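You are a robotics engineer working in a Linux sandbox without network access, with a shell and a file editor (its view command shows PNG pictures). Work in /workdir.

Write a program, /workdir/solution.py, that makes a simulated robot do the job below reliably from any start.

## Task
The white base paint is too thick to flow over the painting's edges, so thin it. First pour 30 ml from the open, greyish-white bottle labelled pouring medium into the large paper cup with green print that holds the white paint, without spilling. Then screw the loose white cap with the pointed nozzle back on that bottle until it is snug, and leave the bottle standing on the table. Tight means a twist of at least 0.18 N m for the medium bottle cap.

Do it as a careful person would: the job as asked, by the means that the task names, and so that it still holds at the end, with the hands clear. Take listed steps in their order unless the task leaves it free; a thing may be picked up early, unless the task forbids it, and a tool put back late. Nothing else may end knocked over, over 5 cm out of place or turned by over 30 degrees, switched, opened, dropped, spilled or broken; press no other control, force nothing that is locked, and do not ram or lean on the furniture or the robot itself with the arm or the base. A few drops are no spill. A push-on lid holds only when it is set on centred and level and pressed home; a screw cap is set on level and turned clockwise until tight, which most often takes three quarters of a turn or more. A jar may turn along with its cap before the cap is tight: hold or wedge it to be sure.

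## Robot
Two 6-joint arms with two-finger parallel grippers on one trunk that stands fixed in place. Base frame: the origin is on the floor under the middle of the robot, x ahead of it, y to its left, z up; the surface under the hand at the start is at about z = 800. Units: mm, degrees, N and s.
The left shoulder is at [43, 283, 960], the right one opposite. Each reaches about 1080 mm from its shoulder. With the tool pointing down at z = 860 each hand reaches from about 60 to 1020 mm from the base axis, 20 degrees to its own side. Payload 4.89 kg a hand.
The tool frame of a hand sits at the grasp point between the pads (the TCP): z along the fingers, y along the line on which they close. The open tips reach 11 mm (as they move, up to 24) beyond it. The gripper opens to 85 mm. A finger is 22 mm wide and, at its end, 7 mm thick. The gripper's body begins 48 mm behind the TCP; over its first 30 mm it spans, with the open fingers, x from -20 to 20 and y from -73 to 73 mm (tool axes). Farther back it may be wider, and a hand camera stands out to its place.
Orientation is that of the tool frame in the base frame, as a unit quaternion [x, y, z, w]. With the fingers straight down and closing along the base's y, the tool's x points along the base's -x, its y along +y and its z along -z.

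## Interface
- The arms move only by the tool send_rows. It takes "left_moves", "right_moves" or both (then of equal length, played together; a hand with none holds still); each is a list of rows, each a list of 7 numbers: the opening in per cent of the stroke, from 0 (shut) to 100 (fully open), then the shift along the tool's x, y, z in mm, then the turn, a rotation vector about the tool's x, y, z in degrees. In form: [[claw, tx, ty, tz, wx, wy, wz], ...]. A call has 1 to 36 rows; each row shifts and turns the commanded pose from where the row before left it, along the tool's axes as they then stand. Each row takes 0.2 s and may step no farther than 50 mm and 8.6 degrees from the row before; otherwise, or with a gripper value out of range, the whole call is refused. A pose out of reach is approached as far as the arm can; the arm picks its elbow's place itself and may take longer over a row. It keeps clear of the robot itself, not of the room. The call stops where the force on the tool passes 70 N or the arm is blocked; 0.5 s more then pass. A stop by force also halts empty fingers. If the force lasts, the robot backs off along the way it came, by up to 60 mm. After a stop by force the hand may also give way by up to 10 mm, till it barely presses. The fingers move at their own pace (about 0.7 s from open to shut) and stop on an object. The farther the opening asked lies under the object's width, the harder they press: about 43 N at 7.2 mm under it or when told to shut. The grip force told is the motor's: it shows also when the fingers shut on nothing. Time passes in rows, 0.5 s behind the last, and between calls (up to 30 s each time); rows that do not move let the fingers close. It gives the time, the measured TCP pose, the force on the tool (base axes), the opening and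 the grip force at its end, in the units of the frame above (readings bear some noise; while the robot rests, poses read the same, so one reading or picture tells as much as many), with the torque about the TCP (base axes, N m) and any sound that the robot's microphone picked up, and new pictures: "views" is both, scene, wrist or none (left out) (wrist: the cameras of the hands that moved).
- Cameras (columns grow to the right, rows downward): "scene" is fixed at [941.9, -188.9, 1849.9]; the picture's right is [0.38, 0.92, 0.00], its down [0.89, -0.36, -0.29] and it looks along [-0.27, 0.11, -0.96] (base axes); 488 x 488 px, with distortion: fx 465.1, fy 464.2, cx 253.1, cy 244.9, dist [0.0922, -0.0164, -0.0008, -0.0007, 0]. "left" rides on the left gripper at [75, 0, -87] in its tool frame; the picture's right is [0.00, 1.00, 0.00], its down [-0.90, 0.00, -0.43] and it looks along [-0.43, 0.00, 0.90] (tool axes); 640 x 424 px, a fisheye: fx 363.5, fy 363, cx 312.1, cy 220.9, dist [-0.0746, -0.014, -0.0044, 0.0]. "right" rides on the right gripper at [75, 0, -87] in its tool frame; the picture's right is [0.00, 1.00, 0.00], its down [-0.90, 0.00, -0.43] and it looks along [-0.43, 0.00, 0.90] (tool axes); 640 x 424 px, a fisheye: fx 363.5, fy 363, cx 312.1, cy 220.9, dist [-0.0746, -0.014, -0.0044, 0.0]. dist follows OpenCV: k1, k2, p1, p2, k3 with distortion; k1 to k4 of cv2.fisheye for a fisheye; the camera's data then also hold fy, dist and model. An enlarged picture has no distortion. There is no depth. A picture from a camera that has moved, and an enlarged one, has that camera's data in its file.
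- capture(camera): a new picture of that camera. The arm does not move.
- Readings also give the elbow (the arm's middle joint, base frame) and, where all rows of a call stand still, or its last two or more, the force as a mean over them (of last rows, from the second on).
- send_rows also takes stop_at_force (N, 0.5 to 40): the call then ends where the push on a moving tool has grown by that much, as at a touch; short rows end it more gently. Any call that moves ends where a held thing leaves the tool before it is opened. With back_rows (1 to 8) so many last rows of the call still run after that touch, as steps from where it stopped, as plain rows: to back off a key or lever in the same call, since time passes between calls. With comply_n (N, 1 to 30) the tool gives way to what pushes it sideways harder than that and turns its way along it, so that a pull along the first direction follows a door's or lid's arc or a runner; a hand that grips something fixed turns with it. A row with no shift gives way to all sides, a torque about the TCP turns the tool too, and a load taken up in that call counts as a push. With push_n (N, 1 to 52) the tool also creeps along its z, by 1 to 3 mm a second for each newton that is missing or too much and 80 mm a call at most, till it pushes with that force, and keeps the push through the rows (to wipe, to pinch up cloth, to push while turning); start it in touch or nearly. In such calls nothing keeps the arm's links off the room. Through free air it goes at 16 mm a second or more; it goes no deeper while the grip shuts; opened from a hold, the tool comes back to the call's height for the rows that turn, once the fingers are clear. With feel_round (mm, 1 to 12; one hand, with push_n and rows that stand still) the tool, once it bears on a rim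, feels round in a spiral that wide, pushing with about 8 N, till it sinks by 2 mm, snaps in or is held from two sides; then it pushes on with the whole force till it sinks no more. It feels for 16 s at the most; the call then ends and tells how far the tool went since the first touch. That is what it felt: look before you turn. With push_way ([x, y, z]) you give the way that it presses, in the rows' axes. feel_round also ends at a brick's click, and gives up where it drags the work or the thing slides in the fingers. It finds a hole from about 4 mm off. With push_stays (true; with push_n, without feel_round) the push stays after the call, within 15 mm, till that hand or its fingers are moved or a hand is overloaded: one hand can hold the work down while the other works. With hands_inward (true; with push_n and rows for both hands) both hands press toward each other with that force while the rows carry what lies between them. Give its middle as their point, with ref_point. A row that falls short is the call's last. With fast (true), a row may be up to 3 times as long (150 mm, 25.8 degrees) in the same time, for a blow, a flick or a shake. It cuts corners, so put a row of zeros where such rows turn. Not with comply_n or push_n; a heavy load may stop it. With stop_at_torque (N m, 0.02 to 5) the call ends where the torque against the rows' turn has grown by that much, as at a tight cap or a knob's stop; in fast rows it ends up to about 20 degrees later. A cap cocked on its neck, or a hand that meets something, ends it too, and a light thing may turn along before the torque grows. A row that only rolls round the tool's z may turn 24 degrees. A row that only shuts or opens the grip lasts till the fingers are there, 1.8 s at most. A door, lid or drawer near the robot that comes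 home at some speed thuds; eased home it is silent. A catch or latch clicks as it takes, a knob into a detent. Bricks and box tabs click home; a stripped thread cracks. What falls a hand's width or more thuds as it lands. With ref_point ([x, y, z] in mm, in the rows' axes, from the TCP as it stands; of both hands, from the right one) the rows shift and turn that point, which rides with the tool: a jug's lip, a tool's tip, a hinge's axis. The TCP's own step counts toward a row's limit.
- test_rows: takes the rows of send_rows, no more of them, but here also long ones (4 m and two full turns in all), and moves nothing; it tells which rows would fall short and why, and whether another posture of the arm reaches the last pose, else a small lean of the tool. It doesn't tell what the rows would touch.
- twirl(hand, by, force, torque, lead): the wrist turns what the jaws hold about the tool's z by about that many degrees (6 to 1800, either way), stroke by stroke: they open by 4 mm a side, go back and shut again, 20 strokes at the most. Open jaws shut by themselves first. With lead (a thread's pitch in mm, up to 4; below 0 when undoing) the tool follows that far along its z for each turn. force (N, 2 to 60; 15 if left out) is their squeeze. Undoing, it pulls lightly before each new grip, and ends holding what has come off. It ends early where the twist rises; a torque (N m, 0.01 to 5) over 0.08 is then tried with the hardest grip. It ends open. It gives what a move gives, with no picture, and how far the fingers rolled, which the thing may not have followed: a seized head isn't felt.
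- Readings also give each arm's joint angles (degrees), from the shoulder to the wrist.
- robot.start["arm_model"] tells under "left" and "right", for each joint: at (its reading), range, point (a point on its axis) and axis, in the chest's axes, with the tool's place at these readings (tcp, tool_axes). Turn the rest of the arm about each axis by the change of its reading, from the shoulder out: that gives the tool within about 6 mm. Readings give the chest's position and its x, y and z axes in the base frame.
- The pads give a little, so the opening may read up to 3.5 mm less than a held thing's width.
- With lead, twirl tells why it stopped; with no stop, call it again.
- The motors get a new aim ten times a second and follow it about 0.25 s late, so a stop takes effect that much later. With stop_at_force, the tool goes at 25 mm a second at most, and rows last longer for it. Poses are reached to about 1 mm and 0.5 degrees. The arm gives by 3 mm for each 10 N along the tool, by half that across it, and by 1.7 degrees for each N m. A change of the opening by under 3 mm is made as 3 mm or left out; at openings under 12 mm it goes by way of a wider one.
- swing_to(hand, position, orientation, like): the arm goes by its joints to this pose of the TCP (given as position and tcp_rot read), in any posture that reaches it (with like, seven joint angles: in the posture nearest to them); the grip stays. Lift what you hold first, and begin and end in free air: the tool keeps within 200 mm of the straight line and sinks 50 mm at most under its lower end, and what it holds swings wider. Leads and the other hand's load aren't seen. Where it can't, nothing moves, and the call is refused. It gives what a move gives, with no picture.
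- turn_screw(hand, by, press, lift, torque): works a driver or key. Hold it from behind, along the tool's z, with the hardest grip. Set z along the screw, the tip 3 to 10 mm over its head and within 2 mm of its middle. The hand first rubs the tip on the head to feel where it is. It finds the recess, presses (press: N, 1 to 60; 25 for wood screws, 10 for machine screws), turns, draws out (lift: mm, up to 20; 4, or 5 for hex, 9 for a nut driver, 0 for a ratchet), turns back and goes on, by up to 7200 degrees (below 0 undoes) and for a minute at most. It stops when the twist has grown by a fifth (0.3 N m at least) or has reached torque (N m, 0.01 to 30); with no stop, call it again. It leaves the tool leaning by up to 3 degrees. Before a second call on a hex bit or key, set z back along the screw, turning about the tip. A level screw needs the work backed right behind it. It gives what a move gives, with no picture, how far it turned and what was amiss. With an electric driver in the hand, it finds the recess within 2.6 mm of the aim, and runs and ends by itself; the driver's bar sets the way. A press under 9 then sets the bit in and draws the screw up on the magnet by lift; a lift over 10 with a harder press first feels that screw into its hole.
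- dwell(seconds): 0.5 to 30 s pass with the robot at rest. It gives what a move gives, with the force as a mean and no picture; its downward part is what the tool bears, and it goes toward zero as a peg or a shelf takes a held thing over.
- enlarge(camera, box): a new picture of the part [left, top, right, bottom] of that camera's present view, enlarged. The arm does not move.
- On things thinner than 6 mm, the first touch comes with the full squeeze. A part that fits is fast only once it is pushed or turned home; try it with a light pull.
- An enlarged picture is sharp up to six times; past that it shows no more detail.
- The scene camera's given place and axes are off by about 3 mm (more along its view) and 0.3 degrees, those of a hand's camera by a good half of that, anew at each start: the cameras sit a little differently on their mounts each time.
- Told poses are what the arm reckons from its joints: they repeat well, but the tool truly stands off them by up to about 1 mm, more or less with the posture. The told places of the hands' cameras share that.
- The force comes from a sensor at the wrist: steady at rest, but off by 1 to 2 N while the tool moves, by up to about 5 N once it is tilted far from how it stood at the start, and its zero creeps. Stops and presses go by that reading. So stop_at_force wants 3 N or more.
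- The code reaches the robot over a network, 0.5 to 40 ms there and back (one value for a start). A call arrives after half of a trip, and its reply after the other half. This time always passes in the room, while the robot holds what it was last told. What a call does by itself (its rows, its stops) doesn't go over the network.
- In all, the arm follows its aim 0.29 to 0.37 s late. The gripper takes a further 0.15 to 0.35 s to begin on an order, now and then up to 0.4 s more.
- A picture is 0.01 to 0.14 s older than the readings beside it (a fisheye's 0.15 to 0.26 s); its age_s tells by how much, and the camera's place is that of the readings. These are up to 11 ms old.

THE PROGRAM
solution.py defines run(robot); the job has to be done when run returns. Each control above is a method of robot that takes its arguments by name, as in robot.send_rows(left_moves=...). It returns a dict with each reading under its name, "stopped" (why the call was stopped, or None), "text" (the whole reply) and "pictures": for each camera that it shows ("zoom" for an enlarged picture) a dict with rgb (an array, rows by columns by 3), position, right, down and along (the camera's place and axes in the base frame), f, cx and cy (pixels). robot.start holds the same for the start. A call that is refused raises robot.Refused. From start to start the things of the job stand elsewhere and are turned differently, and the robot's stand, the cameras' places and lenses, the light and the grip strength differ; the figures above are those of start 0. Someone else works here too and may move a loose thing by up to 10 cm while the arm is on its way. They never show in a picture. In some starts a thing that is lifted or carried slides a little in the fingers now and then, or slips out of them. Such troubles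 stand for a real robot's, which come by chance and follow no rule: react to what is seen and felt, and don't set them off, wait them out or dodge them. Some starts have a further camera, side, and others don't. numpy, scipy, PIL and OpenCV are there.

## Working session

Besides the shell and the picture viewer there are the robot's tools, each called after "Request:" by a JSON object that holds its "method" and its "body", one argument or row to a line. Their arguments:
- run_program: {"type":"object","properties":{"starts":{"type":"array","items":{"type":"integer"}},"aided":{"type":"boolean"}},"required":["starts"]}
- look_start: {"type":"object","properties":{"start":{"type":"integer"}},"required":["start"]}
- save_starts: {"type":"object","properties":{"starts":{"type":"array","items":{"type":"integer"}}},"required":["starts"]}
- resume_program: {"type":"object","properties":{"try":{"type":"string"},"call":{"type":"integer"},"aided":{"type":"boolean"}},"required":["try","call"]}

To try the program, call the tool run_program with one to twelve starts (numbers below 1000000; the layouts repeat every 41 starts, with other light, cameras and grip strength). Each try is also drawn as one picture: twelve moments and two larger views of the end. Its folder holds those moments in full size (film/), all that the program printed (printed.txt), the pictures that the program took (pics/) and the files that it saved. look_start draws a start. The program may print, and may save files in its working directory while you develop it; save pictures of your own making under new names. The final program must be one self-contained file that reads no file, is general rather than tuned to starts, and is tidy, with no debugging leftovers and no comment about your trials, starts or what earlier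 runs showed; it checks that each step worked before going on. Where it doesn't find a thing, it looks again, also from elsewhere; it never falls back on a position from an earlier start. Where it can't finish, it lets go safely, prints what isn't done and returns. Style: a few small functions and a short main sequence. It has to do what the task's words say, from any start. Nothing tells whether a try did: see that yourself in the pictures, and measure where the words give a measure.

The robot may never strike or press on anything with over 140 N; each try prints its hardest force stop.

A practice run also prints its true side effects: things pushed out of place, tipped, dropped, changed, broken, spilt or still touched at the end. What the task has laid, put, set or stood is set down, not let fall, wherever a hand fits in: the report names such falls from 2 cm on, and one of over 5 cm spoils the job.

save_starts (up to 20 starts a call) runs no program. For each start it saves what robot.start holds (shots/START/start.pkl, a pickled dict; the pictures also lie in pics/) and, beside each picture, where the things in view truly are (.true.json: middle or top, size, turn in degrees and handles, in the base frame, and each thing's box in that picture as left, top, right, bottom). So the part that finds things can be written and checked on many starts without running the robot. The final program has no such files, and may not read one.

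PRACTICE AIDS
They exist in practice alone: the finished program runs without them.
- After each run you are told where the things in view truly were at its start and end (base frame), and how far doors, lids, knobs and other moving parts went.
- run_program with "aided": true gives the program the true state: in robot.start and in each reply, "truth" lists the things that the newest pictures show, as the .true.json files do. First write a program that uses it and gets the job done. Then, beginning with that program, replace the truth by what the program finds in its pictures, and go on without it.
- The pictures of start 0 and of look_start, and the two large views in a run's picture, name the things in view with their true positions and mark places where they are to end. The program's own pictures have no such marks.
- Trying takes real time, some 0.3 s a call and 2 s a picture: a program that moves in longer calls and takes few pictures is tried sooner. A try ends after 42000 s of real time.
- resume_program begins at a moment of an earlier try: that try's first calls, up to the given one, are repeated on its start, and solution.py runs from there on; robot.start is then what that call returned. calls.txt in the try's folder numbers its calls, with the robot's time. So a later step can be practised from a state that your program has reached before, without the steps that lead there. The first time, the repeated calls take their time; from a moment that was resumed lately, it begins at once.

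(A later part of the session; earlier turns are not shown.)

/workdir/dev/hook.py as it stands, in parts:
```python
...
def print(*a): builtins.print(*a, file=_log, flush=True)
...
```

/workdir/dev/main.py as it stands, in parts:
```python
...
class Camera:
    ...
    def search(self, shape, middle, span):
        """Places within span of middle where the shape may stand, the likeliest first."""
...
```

Request:
{"method": "run_program", "body": {
  "starts": [18,19,20,21,22,23,24,25],
  "aided": true
}}

```text
start 18: the program ran to its end; ended at 341 s after 208 calls; force stops 0; side effects: none; picture: runs/023_start18/film.png
truly, at the start (base frame, mm): pouring medium bottle middle [1004.0, -99.0, 880.0], turned -112.0 degrees; large white paint cup middle [894.0, -136.0, 842.0], turned -127.0 degrees; pressure knob middle [769.0, -402.0, 968.0], turned to 120.0 degrees (shut 0.0, open 240.0); air hose middle [541.0, -316.0, 804.0]; crumpled paper towel middle [643.0, -171.0, 808.0]; airbrush middle [560.0, 159.0, 806.0], turned 82.0 degrees; painting spatula middle [674.0, -75.0, 807.0], turned -9.0 degrees; stir stick middle [746.0, -155.0, 801.0], turned 2.0 degrees
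truly, at the end (base frame, mm): pouring medium bottle middle [442.0, 198.0, 880.0], turned -56.0 degrees; large white paint cup middle [894.0, -136.0, 842.0], turned -127.0 degrees; medium bottle cap middle [442.0, 198.0, 972.0], turned -23.0 degrees; turquoise paint bottle cap middle [400.0, -630.0, 944.0], turned -68.0 degrees; air hose middle [541.0, -316.0, 804.0]; small empty cup middle [250.0, -360.0, 827.0], turned -90.0 degrees; pressure knob middle [769.0, -402.0, 968.0], turned to 120.0 degrees (shut 0.0, open 240.0); salmon paint cup middle [597.0, 600.0, 827.0], turned -90.0 degrees; navy paint cup middle [632.0, 513.0, 827.0], turned -90.0 degrees; yellow paint bottle cap middle [290.0, -630.0, 944.0], turned -89.0 degrees; kitchen scale middle [325.0, -490.0, 809.0], turned -90.0 degrees; turquoise paint bottle middle [400.0, -630.0, 874.0], turned -68.0 degrees
truly, parts that move: pressure knob turns from 0 (shut) to 240 (open) degrees: 120 at the start, 120 to 120 on the way, 120 at the end; first leg lock turns from 0 (shut) to 70 (open) degrees: -0 at the start, -0 to -0 on the way, -0 at the end; first tripod leg slides from 0 (shut) to 180 (open) mm: -0 at the start, -0 to -0 on the way, -0 at the end; airbrush trigger slides from 0 (shut) to 4 (open) mm: -0 at the start, -0 to -0 on the way, -0 at the end; bleed valve slides from 0 (shut) to 4 (open) mm: -0 at the start, -0 to -0 on the way, -0 at the end; compressor switch turns from 14 (shut) to -14 (open) degrees: 14 at the start, 14 to 14 on the way, 14 at the end

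start 19: the program ran to its end; ended at 427 s after 258 calls; force stops 0; side effects: none; picture: runs/023_start19/film.png
truly, at the start (base frame, mm): pouring medium bottle middle [977.0, -60.0, 880.0], turned 140.0 degrees; large white paint cup middle [842.0, -45.0, 842.0], turned -12.0 degrees; airbrush middle [560.0, 209.0, 806.0], turned 82.0 degrees; pressure knob middle [769.0, -352.0, 968.0], turned to 120.0 degrees (shut 0.0, open 240.0); medium bottle cap middle [700.0, 70.0, 823.0], turned -90.0 degrees; painting spatula middle [674.0, -25.0, 807.0], turned -9.0 degrees; wet painting middle [768.0, 321.0, 826.0], turned -96.0 degrees; air hose middle [541.0, -266.0, 804.0]; turquoise paint bottle cap middle [400.0, -580.0, 944.0], turned -68.0 degrees; crumpled paper towel middle [643.0, -121.0, 808.0]
truly, at the end (base frame, mm): pouring medium bottle middle [437.0, 200.0, 880.0], turned -158.0 degrees; large white paint cup middle [842.0, -45.0, 842.0], turned -12.0 degrees; turquoise paint bottle cap middle [400.0, -580.0, 944.0], turned -68.0 degrees; medium bottle cap middle [437.0, 200.0, 972.0], turned -18.0 degrees; yellow paint bottle cap middle [290.0, -580.0, 944.0], turned -89.0 degrees; air hose middle [541.0, -266.0, 804.0]; small empty cup middle [250.0, -310.0, 827.0], turned -90.0 degrees; kitchen scale middle [325.0, -440.0, 809.0], turned -90.0 degrees; pressure knob middle [769.0, -352.0, 968.0], turned to 120.0 degrees (shut 0.0, open 240.0); turquoise paint bottle middle [400.0, -580.0, 874.0], turned -68.0 degrees; navy paint cup middle [632.0, 563.0, 827.0], turned -90.0 degrees; salmon paint cup middle [597.0, 650.0, 827.0], turned -90.0 degrees; yellow paint bottle middle [290.0, -580.0, 874.0], turned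 -89.0 degrees; kitchen scale tare button middle [239.0, -495.0, 819.0], slid to -0.0 (shut 0.0, open 2.0)
truly, parts that move: pressure knob turns from 0 (shut) to 240 (open) degrees: 120 at the start, 120 to 120 on the way, 120 at the end; kitchen scale tare button slides from 0 (shut) to 2 (open) mm: -0 at the start, -0 to -0 on the way, -0 at the end; first leg lock turns from 0 (shut) to 70 (open) degrees: -0 at the start, -0 to -0 on the way, -0 at the end; first tripod leg slides from 0 (shut) to 180 (open) mm: -0 at the start, -0 to -0 on the way, -0 at the end; bleed valve slides from 0 (shut) to 4 (open) mm: -0 at the start, -0 to -0 on the way, -0 at the end; airbrush trigger slides from 0 (shut) to 4 (open) mm: -0 at the start, -0 to -0 on the way, -0 at the end; compressor switch turns from 14 (shut) to -14 (open) degrees: 14 at the start, 14 to 14 on the way, 14 at the end

start 20: the program ran to its end; ended at 377 s after 274 calls; force stops 0; side effects: none; picture: runs/023_start20/film.png
truly, at the start (base frame, mm): pouring medium bottle middle [1005.0, -42.0, 880.0], turned -80.0 degrees; large white paint cup middle [865.0, -39.0, 842.0], turned -90.0 degrees; pressure knob middle [769.0, -352.0, 968.0], turned to 120.0 degrees (shut 0.0, open 240.0); air hose middle [541.0, -266.0, 804.0]; crumpled paper towel middle [643.0, -121.0, 808.0]; painting spatula middle [674.0, -25.0, 807.0], turned -9.0 degrees; stir stick middle [746.0, -105.0, 801.0], turned 2.0 degrees; airbrush middle [560.0, 209.0, 806.0], turned 82.0 degrees; compressor switch middle [783.0, -485.0, 893.0], turned to 14.0 degrees (shut 14.0, open -14.0); air compressor middle [821.0, -430.0, 897.0], turned -90.0 degrees; medium bottle cap middle [700.0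, 70.0, 823.0], turned -90.0 degrees
truly, at the end (base frame, mm): pouring medium bottle middle [442.0, 203.0, 880.0], turned -19.0 degrees; large white paint cup middle [865.0, -39.0, 842.0], turned -90.0 degrees; turquoise paint bottle cap middle [400.0, -580.0, 944.0], turned -68.0 degrees; yellow paint bottle cap middle [290.0, -580.0, 944.0], turned -89.0 degrees; air hose middle [541.0, -266.0, 804.0]; small empty cup middle [250.0, -310.0, 827.0], turned -90.0 degrees; pressure knob middle [769.0, -352.0, 968.0], turned to 120.0 degrees (shut 0.0, open 240.0); kitchen scale middle [325.0, -440.0, 809.0], turned -90.0 degrees; turquoise paint bottle middle [400.0, -580.0, 874.0], turned -68.0 degrees; navy paint cup middle [632.0, 563.0, 827.0], turned -90.0 degrees; salmon paint cup middle [597.0, 650.0, 827.0], turned -90.0 degrees; yellow paint bottle middle [290.0, -580.0, 874.0], turned -89.0 degrees; kitchen scale tare button middle [239.0, -495.0, 819.0], slid to -0.0 (shut 0.0, open 2.0)
truly, parts that move: pressure knob turns from 0 (shut) to 240 (open) degrees: 120 at the start, 120 to 120 on the way, 120 at the end; compressor switch turns from 14 (shut) to -14 (open) degrees: 14 at the start, 14 to 14 on the way, 14 at the end; kitchen scale tare button slides from 0 (shut) to 2 (open) mm: -0 at the start, -0 to -0 on the way, -0 at the end; first leg lock turns from 0 (shut) to 70 (open) degrees: -0 at the start, -0 to -0 on the way, -0 at the end; first tripod leg slides from 0 (shut) to 180 (open) mm: -0 at the start, -0 to -0 on the way, -0 at the end; airbrush trigger slides from 0 (shut) to 4 (open) mm: -0 at the start, -0 to -0 on the way, -0 at the end; bleed valve slides from 0 (shut) to 4 (open) mm: -0 at the start, -0 to -0 on the way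, -0 at the end

start 21: the program ran to its end; ended at 320 s after 198 calls; force stops 0; side effects: none; picture: runs/023_start21/film.png
truly, at the start (base frame, mm): pouring medium bottle middle [957.0, -37.0, 880.0], turned 156.0 degrees; large white paint cup middle [828.0, 27.0, 842.0], turned -90.0 degrees; pressure knob middle [769.0, -302.0, 968.0], turned to 120.0 degrees (shut 0.0, open 240.0); airbrush middle [560.0, 259.0, 806.0], turned 82.0 degrees; air hose middle [541.0, -215.0, 804.0]; crumpled paper towel middle [643.0, -71.0, 808.0]; bleed valve middle [769.0, -302.0, 864.0], slid to -0.0 (shut 0.0, open 4.0); medium bottle cap middle [700.0, 120.0, 823.0], turned -90.0 degrees; wet painting middle [768.0, 371.0, 826.0], turned -96.0 degrees; turquoise paint bottle cap middle [400.0, -530.0, 944.0], turned -68.0 degrees; painting spatula middle [674.0, 25.0, 807.0], turned -9.0 degrees; stir stick middle [746.0, -55.0, 801.0], turned 2.0 degrees
truly, at the end (base frame, mm): pouring medium bottle middle [435.0, 194.0, 880.0], turned -134.0 degrees; large white paint cup middle [828.0, 27.0, 842.0], turned -90.0 degrees; turquoise paint bottle cap middle [400.0, -530.0, 944.0], turned -68.0 degrees; yellow paint bottle cap middle [290.0, -530.0, 944.0], turned -89.0 degrees; medium bottle cap middle [435.0, 194.0, 972.0], turned -22.0 degrees; turquoise paint bottle middle [400.0, -530.0, 874.0], turned -68.0 degrees; kitchen scale middle [325.0, -390.0, 809.0], turned -90.0 degrees; pressure knob middle [769.0, -302.0, 968.0], turned to 120.0 degrees (shut 0.0, open 240.0); small empty cup middle [250.0, -260.0, 827.0], turned -90.0 degrees; yellow paint bottle middle [290.0, -530.0, 874.0], turned -89.0 degrees; air hose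 middle [541.0, -215.0, 804.0]; kitchen scale tare button middle [239.0, -445.0, 819.0], slid to -0.0 (shut 0.0, open 2.0); navy paint cup middle [632.0, 613.0, 827.0], turned -90.0 degrees; salmon paint cup middle [597.0, 700.0, 827.0], turned -90.0 degrees
truly, parts that move: pressure knob turns from 0 (shut) to 240 (open) degrees: 120 at the start, 120 to 120 on the way, 120 at the end; bleed valve slides from 0 (shut) to 4 (open) mm: -0 at the start, -0 to -0 on the way, -0 at the end; kitchen scale tare button slides from 0 (shut) to 2 (open) mm: -0 at the start, -0 to -0 on the way, -0 at the end; first leg lock turns from 0 (shut) to 70 (open) degrees: -0 at the start, -0 to -0 on the way, -0 at the end; first tripod leg slides from 0 (shut) to 180 (open) mm: -0 at the start, -0 to -0 on the way, -0 at the end; compressor switch turns from 14 (shut) to -14 (open) degrees: 14 at the start, 14 to 14 on the way, 14 at the end; airbrush trigger slides from 0 (shut) to 4 (open) mm: -0 at the start, -0 to -0 on the way, -0 at the end

start 22: the program ran to its end; ended at 341 s after 221 calls; force stops 0; side effects: none; picture: runs/023_start22/film.png
truly, at the start (base frame, mm): pouring medium bottle middle [989.0, -61.0, 880.0], turned -29.0 degrees; large white paint cup middle [857.0, -96.0, 842.0], turned 179.0 degrees; airbrush middle [560.0, 209.0, 806.0], turned 82.0 degrees; pressure knob middle [769.0, -352.0, 968.0], turned to 120.0 degrees (shut 0.0, open 240.0); medium bottle cap middle [700.0, 70.0, 823.0], turned -90.0 degrees; air hose middle [541.0, -265.0, 804.0]; turquoise paint bottle cap middle [400.0, -580.0, 944.0], turned -68.0 degrees; painting spatula middle [674.0, -25.0, 807.0], turned -9.0 degrees; wet painting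 middle [768.0, 321.0, 826.0], turned -96.0 degrees; yellow paint bottle cap middle [290.0, -580.0, 944.0], turned -89.0 degrees; small empty cup middle [250.0, -310.0, 827.0], turned -90.0 degrees; kitchen scale middle [325.0, -440.0, 809.0], turned -90.0 degrees; bleed valve middle [769.0, -352.0, 864.0], slid to -0.0 (shut 0.0, open 4.0); crumpled paper towel middle [643.0, -121.0, 808.0]; turquoise paint bottle middle [400.0, -580.0, 874.0], turned -68.0 degrees
truly, at the end (base frame, mm): pouring medium bottle middle [436.0, 198.0, 880.0], turned 22.0 degrees; large white paint cup middle [857.0, -96.0, 842.0], turned 179.0 degrees; turquoise paint bottle cap middle [400.0, -580.0, 944.0], turned -68.0 degrees; medium bottle cap middle [436.0, 198.0, 972.0], turned -17.0 degrees; yellow paint bottle cap middle [290.0, -580.0, 944.0], turned -89.0 degrees; air hose middle [541.0, -265.0, 804.0]; small empty cup middle [250.0, -310.0, 827.0], turned -90.0 degrees; pressure knob middle [769.0, -352.0, 968.0], turned to 120.0 degrees (shut 0.0, open 240.0); kitchen scale middle [325.0, -440.0, 809.0], turned -90.0 degrees; turquoise paint bottle middle [400.0, -580.0, 874.0], turned -68.0 degrees; navy paint cup middle [632.0, 563.0, 827.0], turned -90.0 degrees; salmon paint cup middle [597.0, 650.0, 827.0], turned -90.0 degrees; yellow paint bottle middle [290.0, -580.0, 874.0], turned -89.0 degrees; kitchen scale tare button middle [239.0, -495.0, 819.0], slid to -0.0 (shut 0.0, open 2.0)
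truly, parts that move: pressure knob turns from 0 (shut) to 240 (open) degrees: 120 at the start, 120 to 120 on the way, 120 at the end; bleed valve slides from 0 (shut) to 4 (open) mm: -0 at the start, -0 to -0 on the way, -0 at the end; kitchen scale tare button slides from 0 (shut) to 2 (open) mm: -0 at the start, -0 to -0 on the way, -0 at the end; first leg lock turns from 0 (shut) to 70 (open) degrees: -0 at the start, -0 to -0 on the way, -0 at the end; first tripod leg slides from 0 (shut) to 180 (open) mm: -0 at the start, -0 to -0 on the way, -0 at the end; airbrush trigger slides from 0 (shut) to 4 (open) mm: -0 at the start, -0 to -0 on the way, -0 at the end; compressor switch turns from 14 (shut) to -14 (open) degrees: 14 at the start, 14 to 14 on the way, 14 at the end

start 23: the program ran to its end; ended at 333 s after 202 calls; force stops 0; side effects: none; picture: runs/023_start23/film.png
truly, at the start (base frame, mm): pouring medium bottle middle [990.0, -80.0, 880.0], turned 151.0 degrees; large white paint cup middle [830.0, -39.0, 842.0], turned 61.0 degrees; air hose middle [541.0, -266.0, 804.0]; pressure knob middle [769.0, -352.0, 968.0], turned to 120.0 degrees (shut 0.0, open 240.0); crumpled paper towel middle [643.0, -121.0, 808.0]; airbrush middle [560.0, 209.0, 806.0], turned 82.0 degrees; bleed valve middle [769.0, -352.0, 864.0], slid to -0.0 (shut 0.0, open 4.0); turquoise paint bottle cap middle [400.0, -580.0, 944.0], turned -68.0 degrees; small empty cup middle [250.0, -310.0, 827.0], turned -90.0 degrees; wet painting middle [768.0, 321.0, 826.0], turned -96.0 degrees; painting spatula middle [674.0, -25.0, 807.0], turned -9.0 degrees; kitchen scale middle [325.0, -440.0, 809.0], turned -90.0 degrees; stir stick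 middle [746.0, -105.0, 801.0], turned 2.0 degrees; compressor switch middle [783.0, -485.0, 893.0], turned to 14.0 degrees (shut 14.0, open -14.0); turquoise paint bottle middle [400.0, -580.0, 874.0], turned -68.0 degrees; yellow paint bottle cap middle [290.0, -580.0, 944.0], turned -89.0 degrees
truly, at the end (base frame, mm): pouring medium bottle middle [436.0, 192.0, 880.0], turned -133.0 degrees; large white paint cup middle [830.0, -39.0, 842.0], turned 61.0 degrees; turquoise paint bottle cap middle [400.0, -580.0, 944.0], turned -68.0 degrees; medium bottle cap middle [436.0, 192.0, 972.0], turned -17.0 degrees; yellow paint bottle cap middle [290.0, -580.0, 944.0], turned -89.0 degrees; air hose middle [541.0, -266.0, 804.0]; small empty cup middle [250.0, -310.0, 827.0], turned -90.0 degrees; pressure knob middle [769.0, -352.0, 968.0], turned to 120.0 degrees (shut 0.0, open 240.0); kitchen scale middle [325.0, -440.0, 809.0], turned -90.0 degrees; turquoise paint bottle middle [400.0, -580.0, 874.0], turned -68.0 degrees; navy paint cup middle [632.0, 563.0, 827.0], turned -90.0 degrees; salmon paint cup middle [597.0, 650.0, 827.0], turned -90.0 degrees; yellow paint bottle middle [290.0, -580.0, 874.0], turned -89.0 degrees; kitchen scale tare button middle [239.0, -495.0, 819.0], slid to -0.0 (shut 0.0, open 2.0)
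truly, parts that move: pressure knob turns from 0 (shut) to 240 (open) degrees: 120 at the start, 120 to 120 on the way, 120 at the end; bleed valve slides from 0 (shut) to 4 (open) mm: -0 at the start, -0 to -0 on the way, -0 at the end; compressor switch turns from 14 (shut) to -14 (open) degrees: 14 at the start, 14 to 14 on the way, 14 at the end; kitchen scale tare button slides from 0 (shut) to 2 (open) mm: -0 at the start, -0 to -0 on the way, -0 at the end; first leg lock turns from 0 (shut) to 70 (open) degrees: -0 at the start, -0 to -0 on the way, -0 at the end; first tripod leg slides from 0 (shut) to 180 (open) mm: -0 at the start, -0 to -0 on the way, -0 at the end; airbrush trigger slides from 0 (shut) to 4 (open) mm: -0 at the start, -0 to -0 on the way, -0 at the end

start 24: the program ran to its end; ended at 336 s after 202 calls; force stops 0; side effects: none; picture: runs/023_start24/film.png
truly, at the start (base frame, mm): pouring medium bottle middle [1000.0, -71.0, 880.0], turned -7.0 degrees; large white paint cup middle [874.0, -83.0, 842.0], turned 50.0 degrees; airbrush middle [560.0, 209.0, 806.0], turned 82.0 degrees; pressure knob middle [769.0, -352.0, 968.0], turned to 120.0 degrees (shut 0.0, open 240.0); wet painting middle [768.0, 321.0, 826.0], turned -96.0 degrees; air hose middle [541.0, -266.0, 804.0]; medium bottle cap middle [700.0, 70.0, 823.0], turned -90.0 degrees; crumpled paper towel middle [643.0, -121.0, 808.0]; painting spatula middle [674.0, -25.0, 807.0], turned -9.0 degrees; bleed valve middle [769.0, -352.0, 864.0], slid to -0.0 (shut 0.0, open 4.0)
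truly, at the end (base frame, mm): pouring medium bottle middle [433.0, 200.0, 880.0], turned 49.0 degrees; large white paint cup middle [874.0, -83.0, 842.0], turned 50.0 degrees; turquoise paint bottle cap middle [400.0, -580.0, 944.0], turned -68.0 degrees; medium bottle cap middle [433.0, 200.0, 972.0], turned -26.0 degrees; yellow paint bottle cap middle [290.0, -580.0, 944.0], turned -89.0 degrees; air hose middle [541.0, -266.0, 804.0]; small empty cup middle [250.0, -310.0, 827.0], turned -90.0 degrees; pressure knob middle [769.0, -352.0, 968.0], turned to 120.0 degrees (shut 0.0, open 240.0); kitchen scale middle [325.0, -440.0, 809.0], turned -90.0 degrees; turquoise paint bottle middle [400.0, -580.0, 874.0], turned -68.0 degrees; navy paint cup middle [632.0, 563.0, 827.0], turned -90.0 degrees; salmon paint cup middle [597.0, 650.0, 827.0], turned -90.0 degrees; yellow paint bottle middle [290.0, -580.0, 874.0], turned -89.0 degrees; kitchen scale tare button middle [239.0, -495.0, 819.0], slid to -0.0 (shut 0.0, open 2.0)
truly, parts that move: pressure knob turns from 0 (shut) to 240 (open) degrees: 120 at the start, 120 to 120 on the way, 120 at the end; bleed valve slides from 0 (shut) to 4 (open) mm: -0 at the start, -0 to -0 on the way, -0 at the end; kitchen scale tare button slides from 0 (shut) to 2 (open) mm: -0 at the start, -0 to -0 on the way, -0 at the end; first leg lock turns from 0 (shut) to 70 (open) degrees: -0 at the start, -0 to -0 on the way, -0 at the end; first tripod leg slides from 0 (shut) to 180 (open) mm: -0 at the start, -0 to -0 on the way, -0 at the end; airbrush trigger slides from 0 (shut) to 4 (open) mm: -0 at the start, -0 to -0 on the way, -0 at the end; compressor switch turns from 14 (shut) to -14 (open) degrees: 14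 at the start, 14 to 14 on the way, 14 at the end

start 25: the program ran to its end; ended at 312 s after 190 calls; force stops 0; side effects: none; picture: runs/023_start25/film.png
truly, at the start (base frame, mm): pouring medium bottle middle [957.0, -48.0, 880.0], turned -85.0 degrees; large white paint cup middle [821.0, -23.0, 842.0], turned -3.0 degrees; air hose middle [541.0, -266.0, 804.0]; pressure knob middle [769.0, -352.0, 968.0], turned to 120.0 degrees (shut 0.0, open 240.0); crumpled paper towel middle [643.0, -121.0, 808.0]; painting spatula middle [674.0, -25.0, 807.0], turned -9.0 degrees; airbrush middle [560.0, 209.0, 806.0], turned 82.0 degrees; small empty cup middle [250.0, -310.0, 827.0], turned -90.0 degrees; stir stick middle [746.0, -105.0, 801.0], turned 2.0 degrees; turquoise paint bottle cap middle [400.0, -580.0, 944.0], turned -68.0 degrees; kitchen scale middle [325.0, -440.0, 809.0], turned -90.0 degrees; compressor switch middle [783.0, -485.0, 893.0], turned to 14.0 degrees (shut 14.0, open -14.0); medium bottle cap middle [700.0, 70.0, 823.0], turned -90.0 degrees
truly, at the end (base frame, mm): pouring medium bottle middle [445.0, 202.0, 880.0], turned -31.0 degrees; large white paint cup middle [821.0, -23.0, 842.0], turned -3.0 degrees; turquoise paint bottle cap middle [400.0, -580.0, 944.0], turned -68.0 degrees; medium bottle cap middle [445.0, 202.0, 972.0], turned -21.0 degrees; yellow paint bottle cap middle [290.0, -580.0, 944.0], turned -89.0 degrees; air hose middle [541.0, -266.0, 804.0]; small empty cup middle [250.0, -310.0, 827.0], turned -90.0 degrees; pressure knob middle [769.0, -352.0, 968.0], turned to 120.0 degrees (shut 0.0, open 240.0); kitchen scale middle [325.0, -440.0, 809.0], turned -90.0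 degrees; turquoise paint bottle middle [400.0, -580.0, 874.0], turned -68.0 degrees; navy paint cup middle [632.0, 563.0, 827.0], turned -90.0 degrees; salmon paint cup middle [597.0, 650.0, 827.0], turned -90.0 degrees; yellow paint bottle middle [290.0, -580.0, 874.0], turned -89.0 degrees; kitchen scale tare button middle [239.0, -495.0, 819.0], slid to -0.0 (shut 0.0, open 2.0)
truly, parts that move: pressure knob turns from 0 (shut) to 240 (open) degrees: 120 at the start, 120 to 120 on the way, 120 at the end; compressor switch turns from 14 (shut) to -14 (open) degrees: 14 at the start, 14 to 14 on the way, 14 at the end; kitchen scale tare button slides from 0 (shut) to 2 (open) mm: -0 at the start, -0 to -0 on the way, -0 at the end; first leg lock turns from 0 (shut) to 70 (open) degrees: -0 at the start, -0 to -0 on the way, -0 at the end; first tripod leg slides from 0 (shut) to 180 (open) mm: -0 at the start, -0 to -0 on the way, -0 at the end; airbrush trigger slides from 0 (shut) to 4 (open) mm: -0 at the start, -0 to -0 on the way, -0 at the end; bleed valve slides from 0 (shut) to 4 (open) mm: -0 at the start, -0 to -0 on the way, -0 at the end
```

```bash
cd /workdir; python3 dev/sum.py 023
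```

```text
== 023_start18 n19 88.0:0.0 90.5:-1.4 91.7:10.7 91.4:15.5 91.9:20.6 91.9:23.5 92.0:25.9 92.0:28.4 92.0:30.5 | final 30.6 touch 160.6 seat 152.2 twirl 244.0 148.7 | hold s 0.76 err [10  2 10] ch 1
   #23 t18 MOVED B [1004.  -99.  880.] -> [1007. -100.  880.] tilt 0 L [429.4, 479.1, 1179.7] [429.1, 479.2, 1179.8] R [952.2, -83.9, 948.8] [1004.5, -99.4, 893.4]
   Trying again: the cap or the bottle's mouth is not in sight
   Trying again: the cap or the bottle's mouth is not in sight
== 023_start19 n26 84.0:0.0 86.5:-3.7 87.7:-3.6 88.9:-3.9 90.1:3.8 90.4:15.2 *88.0:15.4 89.2:15.5 *88.4:15.5 89.6:16.3 90.6:18.0 91.3:21.5 91.5:25.4 91.3:27.0 91.4:29.0 91.5:30.3 | final 29.9 touch 160.2 seat 151.3 twirl 245.0 148.7 | hold s 0.68 err [ 7  1 28] ch 8
   Trying again: the bottle slid in the fingers
== 023_start20 n18 *86.0:0.6 88.5:4.8 89.4:12.4 89.7:18.2 89.8:24.3 89.4:26.6 89.4:28.5 89.5:30.5 | final 30.5 | hold s 0.83 err [4 1 3] ch 2
   Trying again: the cap or the bottle's mouth is not in sight
   Trying again: the cap or the bottle's mouth is not in sight
   Trying again: the cap or the bottle's mouth is not in sight
   Trying again: the cap or the bottle's mouth is not in sight
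   Trying again: the cap or the bottle's mouth is not in sight
   Trying again: the cap or the bottle's mouth is not in sight
   Trying again: the cap or the bottle's mouth is not in sight
   Trying again: the cap or the bottle's mouth is not in sight
   Not done: the cap or the bottle's mouth is not in sight. Poured 31 of 30 ml; the cap is not known to be tight.
== 023_start21 n18 86.0:0.7 88.5:7.0 89.1:15.1 89.1:20.2 89.1:24.0 89.1:27.1 89.0:28.2 89.2:30.0 | final 30.2 touch 159.9 seat 150.8 twirl 244.0 149.2 | hold s 0.80 err [4 1 3] ch 4
== 023_start22 n16 83.5:0.5 86.0:3.0 87.1:7.5 87.9:13.8 88.4:19.3 88.4:24.0 88.2:29.4 | final 29.7 touch 160.1 seat 151.4 twirl 246.0 149.5 | hold s 0.71 err [5 1 3] ch 7
   Trying again: the bottle slid in the fingers
== 023_start23 n19 89.0:1.0 91.5:10.4 91.6:15.8 92.0:21.0 91.9:25.1 91.7:27.8 91.7:29.9 | final 30.3 touch 160.5 seat 151.8 twirl 244.0 148.7 | hold s 0.77 err [6 1 2] ch 4
== 023_start24 n19 82.5:-0.4 85.0:-2.8 86.2:-2.5 87.4:-0.2 88.6:1.0 89.8:6.8 90.4:12.4 91.0:17.2 91.4:20.2 91.7:25.6 91.3:28.0 91.3:29.0 | final 29.3 touch 160.0 seat 151.0 twirl 248.0 149.3 | hold s 0.78 err [3 1 3] ch 2
== 023_start25 n16 85.5:0.1 88.0:5.9 88.6:11.6 89.3:16.3 89.7:22.9 89.3:26.9 89.1:29.2 | final 29.1 touch 159.9 seat 151.3 twirl 248.0 147.7 | hold s 0.77 err [ 5  1 10] ch 2
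```

```bash
cd /workdir; for s in 18 20 21 23; do echo == $s; grep -E 'fit (mouth|cap)' runs/023_start$s/log.txt | grep -v 'cam z [12][2-9]' | cut -c1-100 | tail -8; done; grep -h 'hold s' runs/023_start{18,19,22,25}/log.txt | python3 -c "
import sys,re
for l in sys.stdin:
    m=re.search(r'err \[(.*?)\]',l)
    if m and max(abs(float(x)) for x in m[1].split())>5: print(l[:135].rstrip())"; grep -h -E 'INHAND|Trying|CHANGE' runs/023_start{19,22}/log.txt | cut -c1-110; ls runs/023_start20/pics | grep png | tail -4
```

```text
== 18
#182 fit cap s 1.52 at [699.8  17.3 800. ] moved 4 err [-0.2 -2.7] cam z 1105
#184 fit cap s 1.39 at [703.1  19.9 800. ] moved 4 err [ 3.1 -0.1] cam z 1018
#189 fit mouth s 0.81 at [426.2 213.1 960. ] moved 21 err [-15.8  15.1] cam z 1132
#190 fit cap s 0.65 at [ 453.6  188.8 1019.4] moved 1 err [1.6 0.8] cam z 1132
#192 fit mouth s 0.79 at [426.2 213.5 960. ] moved 21 err [-15.8  15.5] cam z 1133
#193 fit cap s 0.58 at [ 454.   190.3 1020.5] moved 1 err [1.  0.3] cam z 1133
#195 fit mouth s 0.83 at [443.9 197.4 960. ] moved 3 err [ 1.9 -0.6] cam z 1132
#196 fit cap s 0.65 at [ 454.6  189.3 1019.4] moved 1 err [1.6 0.3] cam z 1132
== 20
#252 fit cap s 1.62 at [698.8  68.  800. ] moved 10 err [-0.2 -1. ] cam z 1107
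#254 fit cap s 1.59 at [699.9  69.4 800. ] moved 2 err [0.9 0.4] cam z 1017
#259 fit mouth s 0.73 at [424.1 216.9 960. ] moved 23 err [-16.9  13.9] cam z 1131
#260 fit cap s 0.95 at [ 451.7  189.4 1018.8] moved 1 err [ 0.7 -0.6] cam z 1131
#262 fit mouth s 0.73 at [425.7 216.7 960. ] moved 22 err [-16.3  13.7] cam z 1132
#263 fit cap s 0.94 at [ 452.8  190.4 1019.9] moved 1 err [ 0.8 -0.6] cam z 1132
#265 fit mouth s 0.75 at [426.1 216.  960. ] moved 21 err [-15.9  13. ] cam z 1134
#266 fit cap s 0.97 at [ 453.   189.9 1020.8] moved 2 err [ 0.  -1.1] cam z 1134
== 21
#178 fit cap s 1.33 at [698.1 120.  800. ] moved 9 err [-1.9  0. ] cam z 1107
#180 fit cap s 1.12 at [699.9 118.8 800. ] moved 2 err [-0.1 -1.2] cam z 1018
#185 fit mouth s 0.73 at [434.5 193.4 960. ] moved 2 err [-0.5 -1.6] cam z 1134
#186 fit cap s 0.83 at [ 446.4  178.1 1020.9] moved 3 err [ 1.4 -2.9] cam z 1134
== 23
#176 fit cap s 0.52 at [933.  135.9 800. ] moved 1 err [233.   65.9] cam z 2184
#177 fit cap s 0.58 at [ 849.8 -270.3  800. ] moved 3 err [ 149.8 -340.3] cam z 2184
#178 fit cap s 0.49 at [ 765.7 -392.2  800. ] moved 1 err [  65.7 -462.2] cam z 2184
#179 fit cap s 0.49 at [1036.2 -313.7  800. ] moved 2 err [ 336.2 -383.7] cam z 2184
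#182 fit cap s 1.61 at [701.2  70.5 800. ] moved 9 err [1.2 0.5] cam z 1107
#184 fit cap s 1.51 at [700.   70.3 800. ] moved 1 err [0.  0.3] cam z 1018
#189 fit mouth s 0.86 at [436.  192.5 960. ] moved 2 err [1.  0.5] cam z 1132
#190 fit cap s 0.65 at [ 447.5  185.1 1019.9] moved 1 err [-0.5  1.1] cam z 1132
#26 hold s 1.12 [103.5  12.   49.5] was [90.5  3.  47. ] err [ 9.9  0.1 -9.6] tilt 2 0 u 1.13
#60 hold s 0.83 [115.   13.   22.5] was [66.  0. 25.] err [ 1.   0.8 27. ] tilt 3 2 u 0.27 CHANGE
#63 hold s 0.93 [115.   14.   22.5] was [115.   13.   22.5] err [ 1.4  0.1 27.1] tilt 0 5 u 0.91
#65 hold s 0.70 [126.5   3.5  28. ] was [115.   13.   22.5] err [-1.5  0.3 27.2] tilt 6 4 u 0.43 CHANGE
#68 hold s 0.68 [124.5   9.5  29. ] was [126.5   3.5  28. ] err [ 4.5  0.2 28.5] tilt 1 1 u 0.72
#71 hold s 0.70 [125.5   7.5  28. ] was [126.5   3.5  28. ] err [ 1.5  0.1 27.4] tilt 0 1 u 0.70
#114 hold s 0.80 [76.  9. 25.] was [72.5  4.  25.5] err [ 7.4 -0.  -3.3] tilt 58 57 u 0.78
#28 hold s 1.09 [101.5   6.5  49.5] was [87.5  0.  46.5] err [ 3.6 -0.1 -9.5] tilt 3 1 u 1.05
#24 t19 INHAND bottle [ 3.5  0.3 11.4] tilt 0 open 57.2
#27 t30 INHAND bottle [ 7.8  0.3 16. ] tilt 2 open 57.2
#28 hold s 1.25 [95.5  2.  48.5] was [90.5  3.  47. ] err [-2.8 -0.3  1.6] tilt 2 2 u 0.92 CHANGE
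#39 t48 INHAND bottle [-14.    0.1  -3. ] tilt 0 open 56.9
#40 t51 INHAND bottle [53.1 -0.6 34.6] tilt 3 open 57.2
#60 hold s 0.83 [115.   13.   22.5] was [66.  0. 25.] err [ 1.   0.8 27. ] tilt 3 2 u 0.27 CHANGE
#64 t77 INHAND bottle [62.7 -0.3 39. ] tilt 4 open 52.9
#65 hold s 0.70 [126.5   3.5  28. ] was [115.   13.   22.5] err [-1.5  0.3 27.2] tilt 6 4 u 0.43 CHANGE
Trying again: the bottle slid in the fingers
#82 t100 INHAND bottle [-14.6   0.6  -2.6] tilt 0 open 57.2
#96 t122 INHAND bottle [-7.8  0.4 -1.9] tilt 54 open 56.9
#98 hold s 0.79 [72.5  4.  25.5] was [66.  0. 25.] err [ 2.4 -0.4 -0.4] tilt 55 54 u 0.47 CHANGE
#119 t162 INHAND bottle [-4.6  0.7 -1.5] tilt 61 open 56.9
#122 hold s 0.91 [78.   3.5 31.5] was [72.5  4.  25.5] err [ 2.7  0.1 -3.1] tilt 62 61 u 0.71 CHANGE
#155 t227 INHAND bottle [-6.3  0.3 -0.2] tilt 81 open 56.9
#162 hold s 1.03 [77.  4. 28.] was [78.   3.5 31.5] err [ 1.6 -0.2 -2. ] tilt 82 82 u 0.85 CHANGE
#167 t249 INHAND bottle [-5.1 -0.2  1.8] tilt 81 open 56.9
#170 hold s 1.04 [78.5  5.  24. ] was [77.  4. 28.] err [ 1.3  0.1 -2.5] tilt 81 81 u 0.72 CHANGE
#203 t317 INHAND bottle [-1.8  0.   2.5] tilt 2 open 56.9
#207 t327 INHAND bottle [ 2.2 -0.4  2.6] tilt 3 open 56.9
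#208 hold s 0.91 [84.5  5.5 23.5] was [78.5  5.  24. ] err [ 4.   0.4 -1.4] tilt 1 3 u 0.59 CHANGE
#219 t345 INHAND bottle [-12.5   0.6  -3.2] tilt 0 open 56.9
#243 t365 INHAND cap [-0.6  0.2  1. ] tilt 0 open 36.7
#24 t19 INHAND bottle [ 6.3  1.  11.2] tilt 0 open 58.5
#25 t22 INHAND bottle [22.   0.1 35.1] tilt 1 open 57.7
#26 hold s 1.02 [119.5   7.5  49. ] was [90.5  3.  47. ] err [ 1.1 -0.1  1.4] tilt 2 1 u 0.42 CHANGE
Trying again: the bottle slid in the fingers
#55 t53 INHAND bottle [ 5.8  0.8 11. ] tilt 0 open 57.4
#57 hold s 1.07 [90.5  7.5 45.5] was [90.5  3.  47. ] err [ 4.1 -0.6  1.9] tilt 1 1 u 0.73 CHANGE
#58 t64 INHAND bottle [13.8  0.5 19.5] tilt 4 open 57.0
#59 hold s 1.21 [103.5   3.   50.5] was [90.5  7.5 45.5] err [ 1.2 -0.5  0.4] tilt 5 4 u 0.73 CHANGE
#70 t81 INHAND bottle [-12.1  -0.1  -6.1] tilt 0 open 57.0
#72 t89 INHAND bottle [-8.2  0.3 -6.3] tilt 2 open 56.2
#97 hold s 0.71 [69.  2. 25.] was [66.  0. 25.] err [ 3.9 -0.2  0.8] tilt 25 24 u 0.53 CHANGE
#126 t155 INHAND bottle [-6.2  0.1 -4.9] tilt 66 open 57.0
#129 hold s 0.97 [73.5  1.5 33. ] was [69.  2. 25.] err [ 1.2 -0.7  0.2] tilt 66 66 u 0.46 CHANGE
#134 t169 INHAND bottle [-4.6  0.4 -3.5] tilt 71 open 57.0
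#162 t220 INHAND bottle [-7.5 -0.1 -0.6] tilt 80 open 57.0
#165 t227 INHAND bottle [-4.3  0.5 -0.6] tilt 3 open 57.0
#169 hold s 1.02 [74.5  4.  30.5] was [73.5  1.5 33. ] err [ 1.5 -0.9  1.5] tilt 3 4 u 0.83 CHANGE
#170 t241 INHAND bottle [3.1 0.6 2. ] tilt 2 open 57.0
#171 hold s 1.00 [83.   2.5 33. ] was [74.5  4.  30.5] err [ 2.5 -0.6  0.7] tilt 3 2 u 0.53 CHANGE
#182 t258 INHAND bottle [-11.1   0.8  -7.7] tilt 0 open 56.2
#206 t278 INHAND cap [0.3 0.4 1.1] tilt 0 open 36.6
297_zoom.png
298_zoom.png
301_zoom.png
302_zoom.png
```

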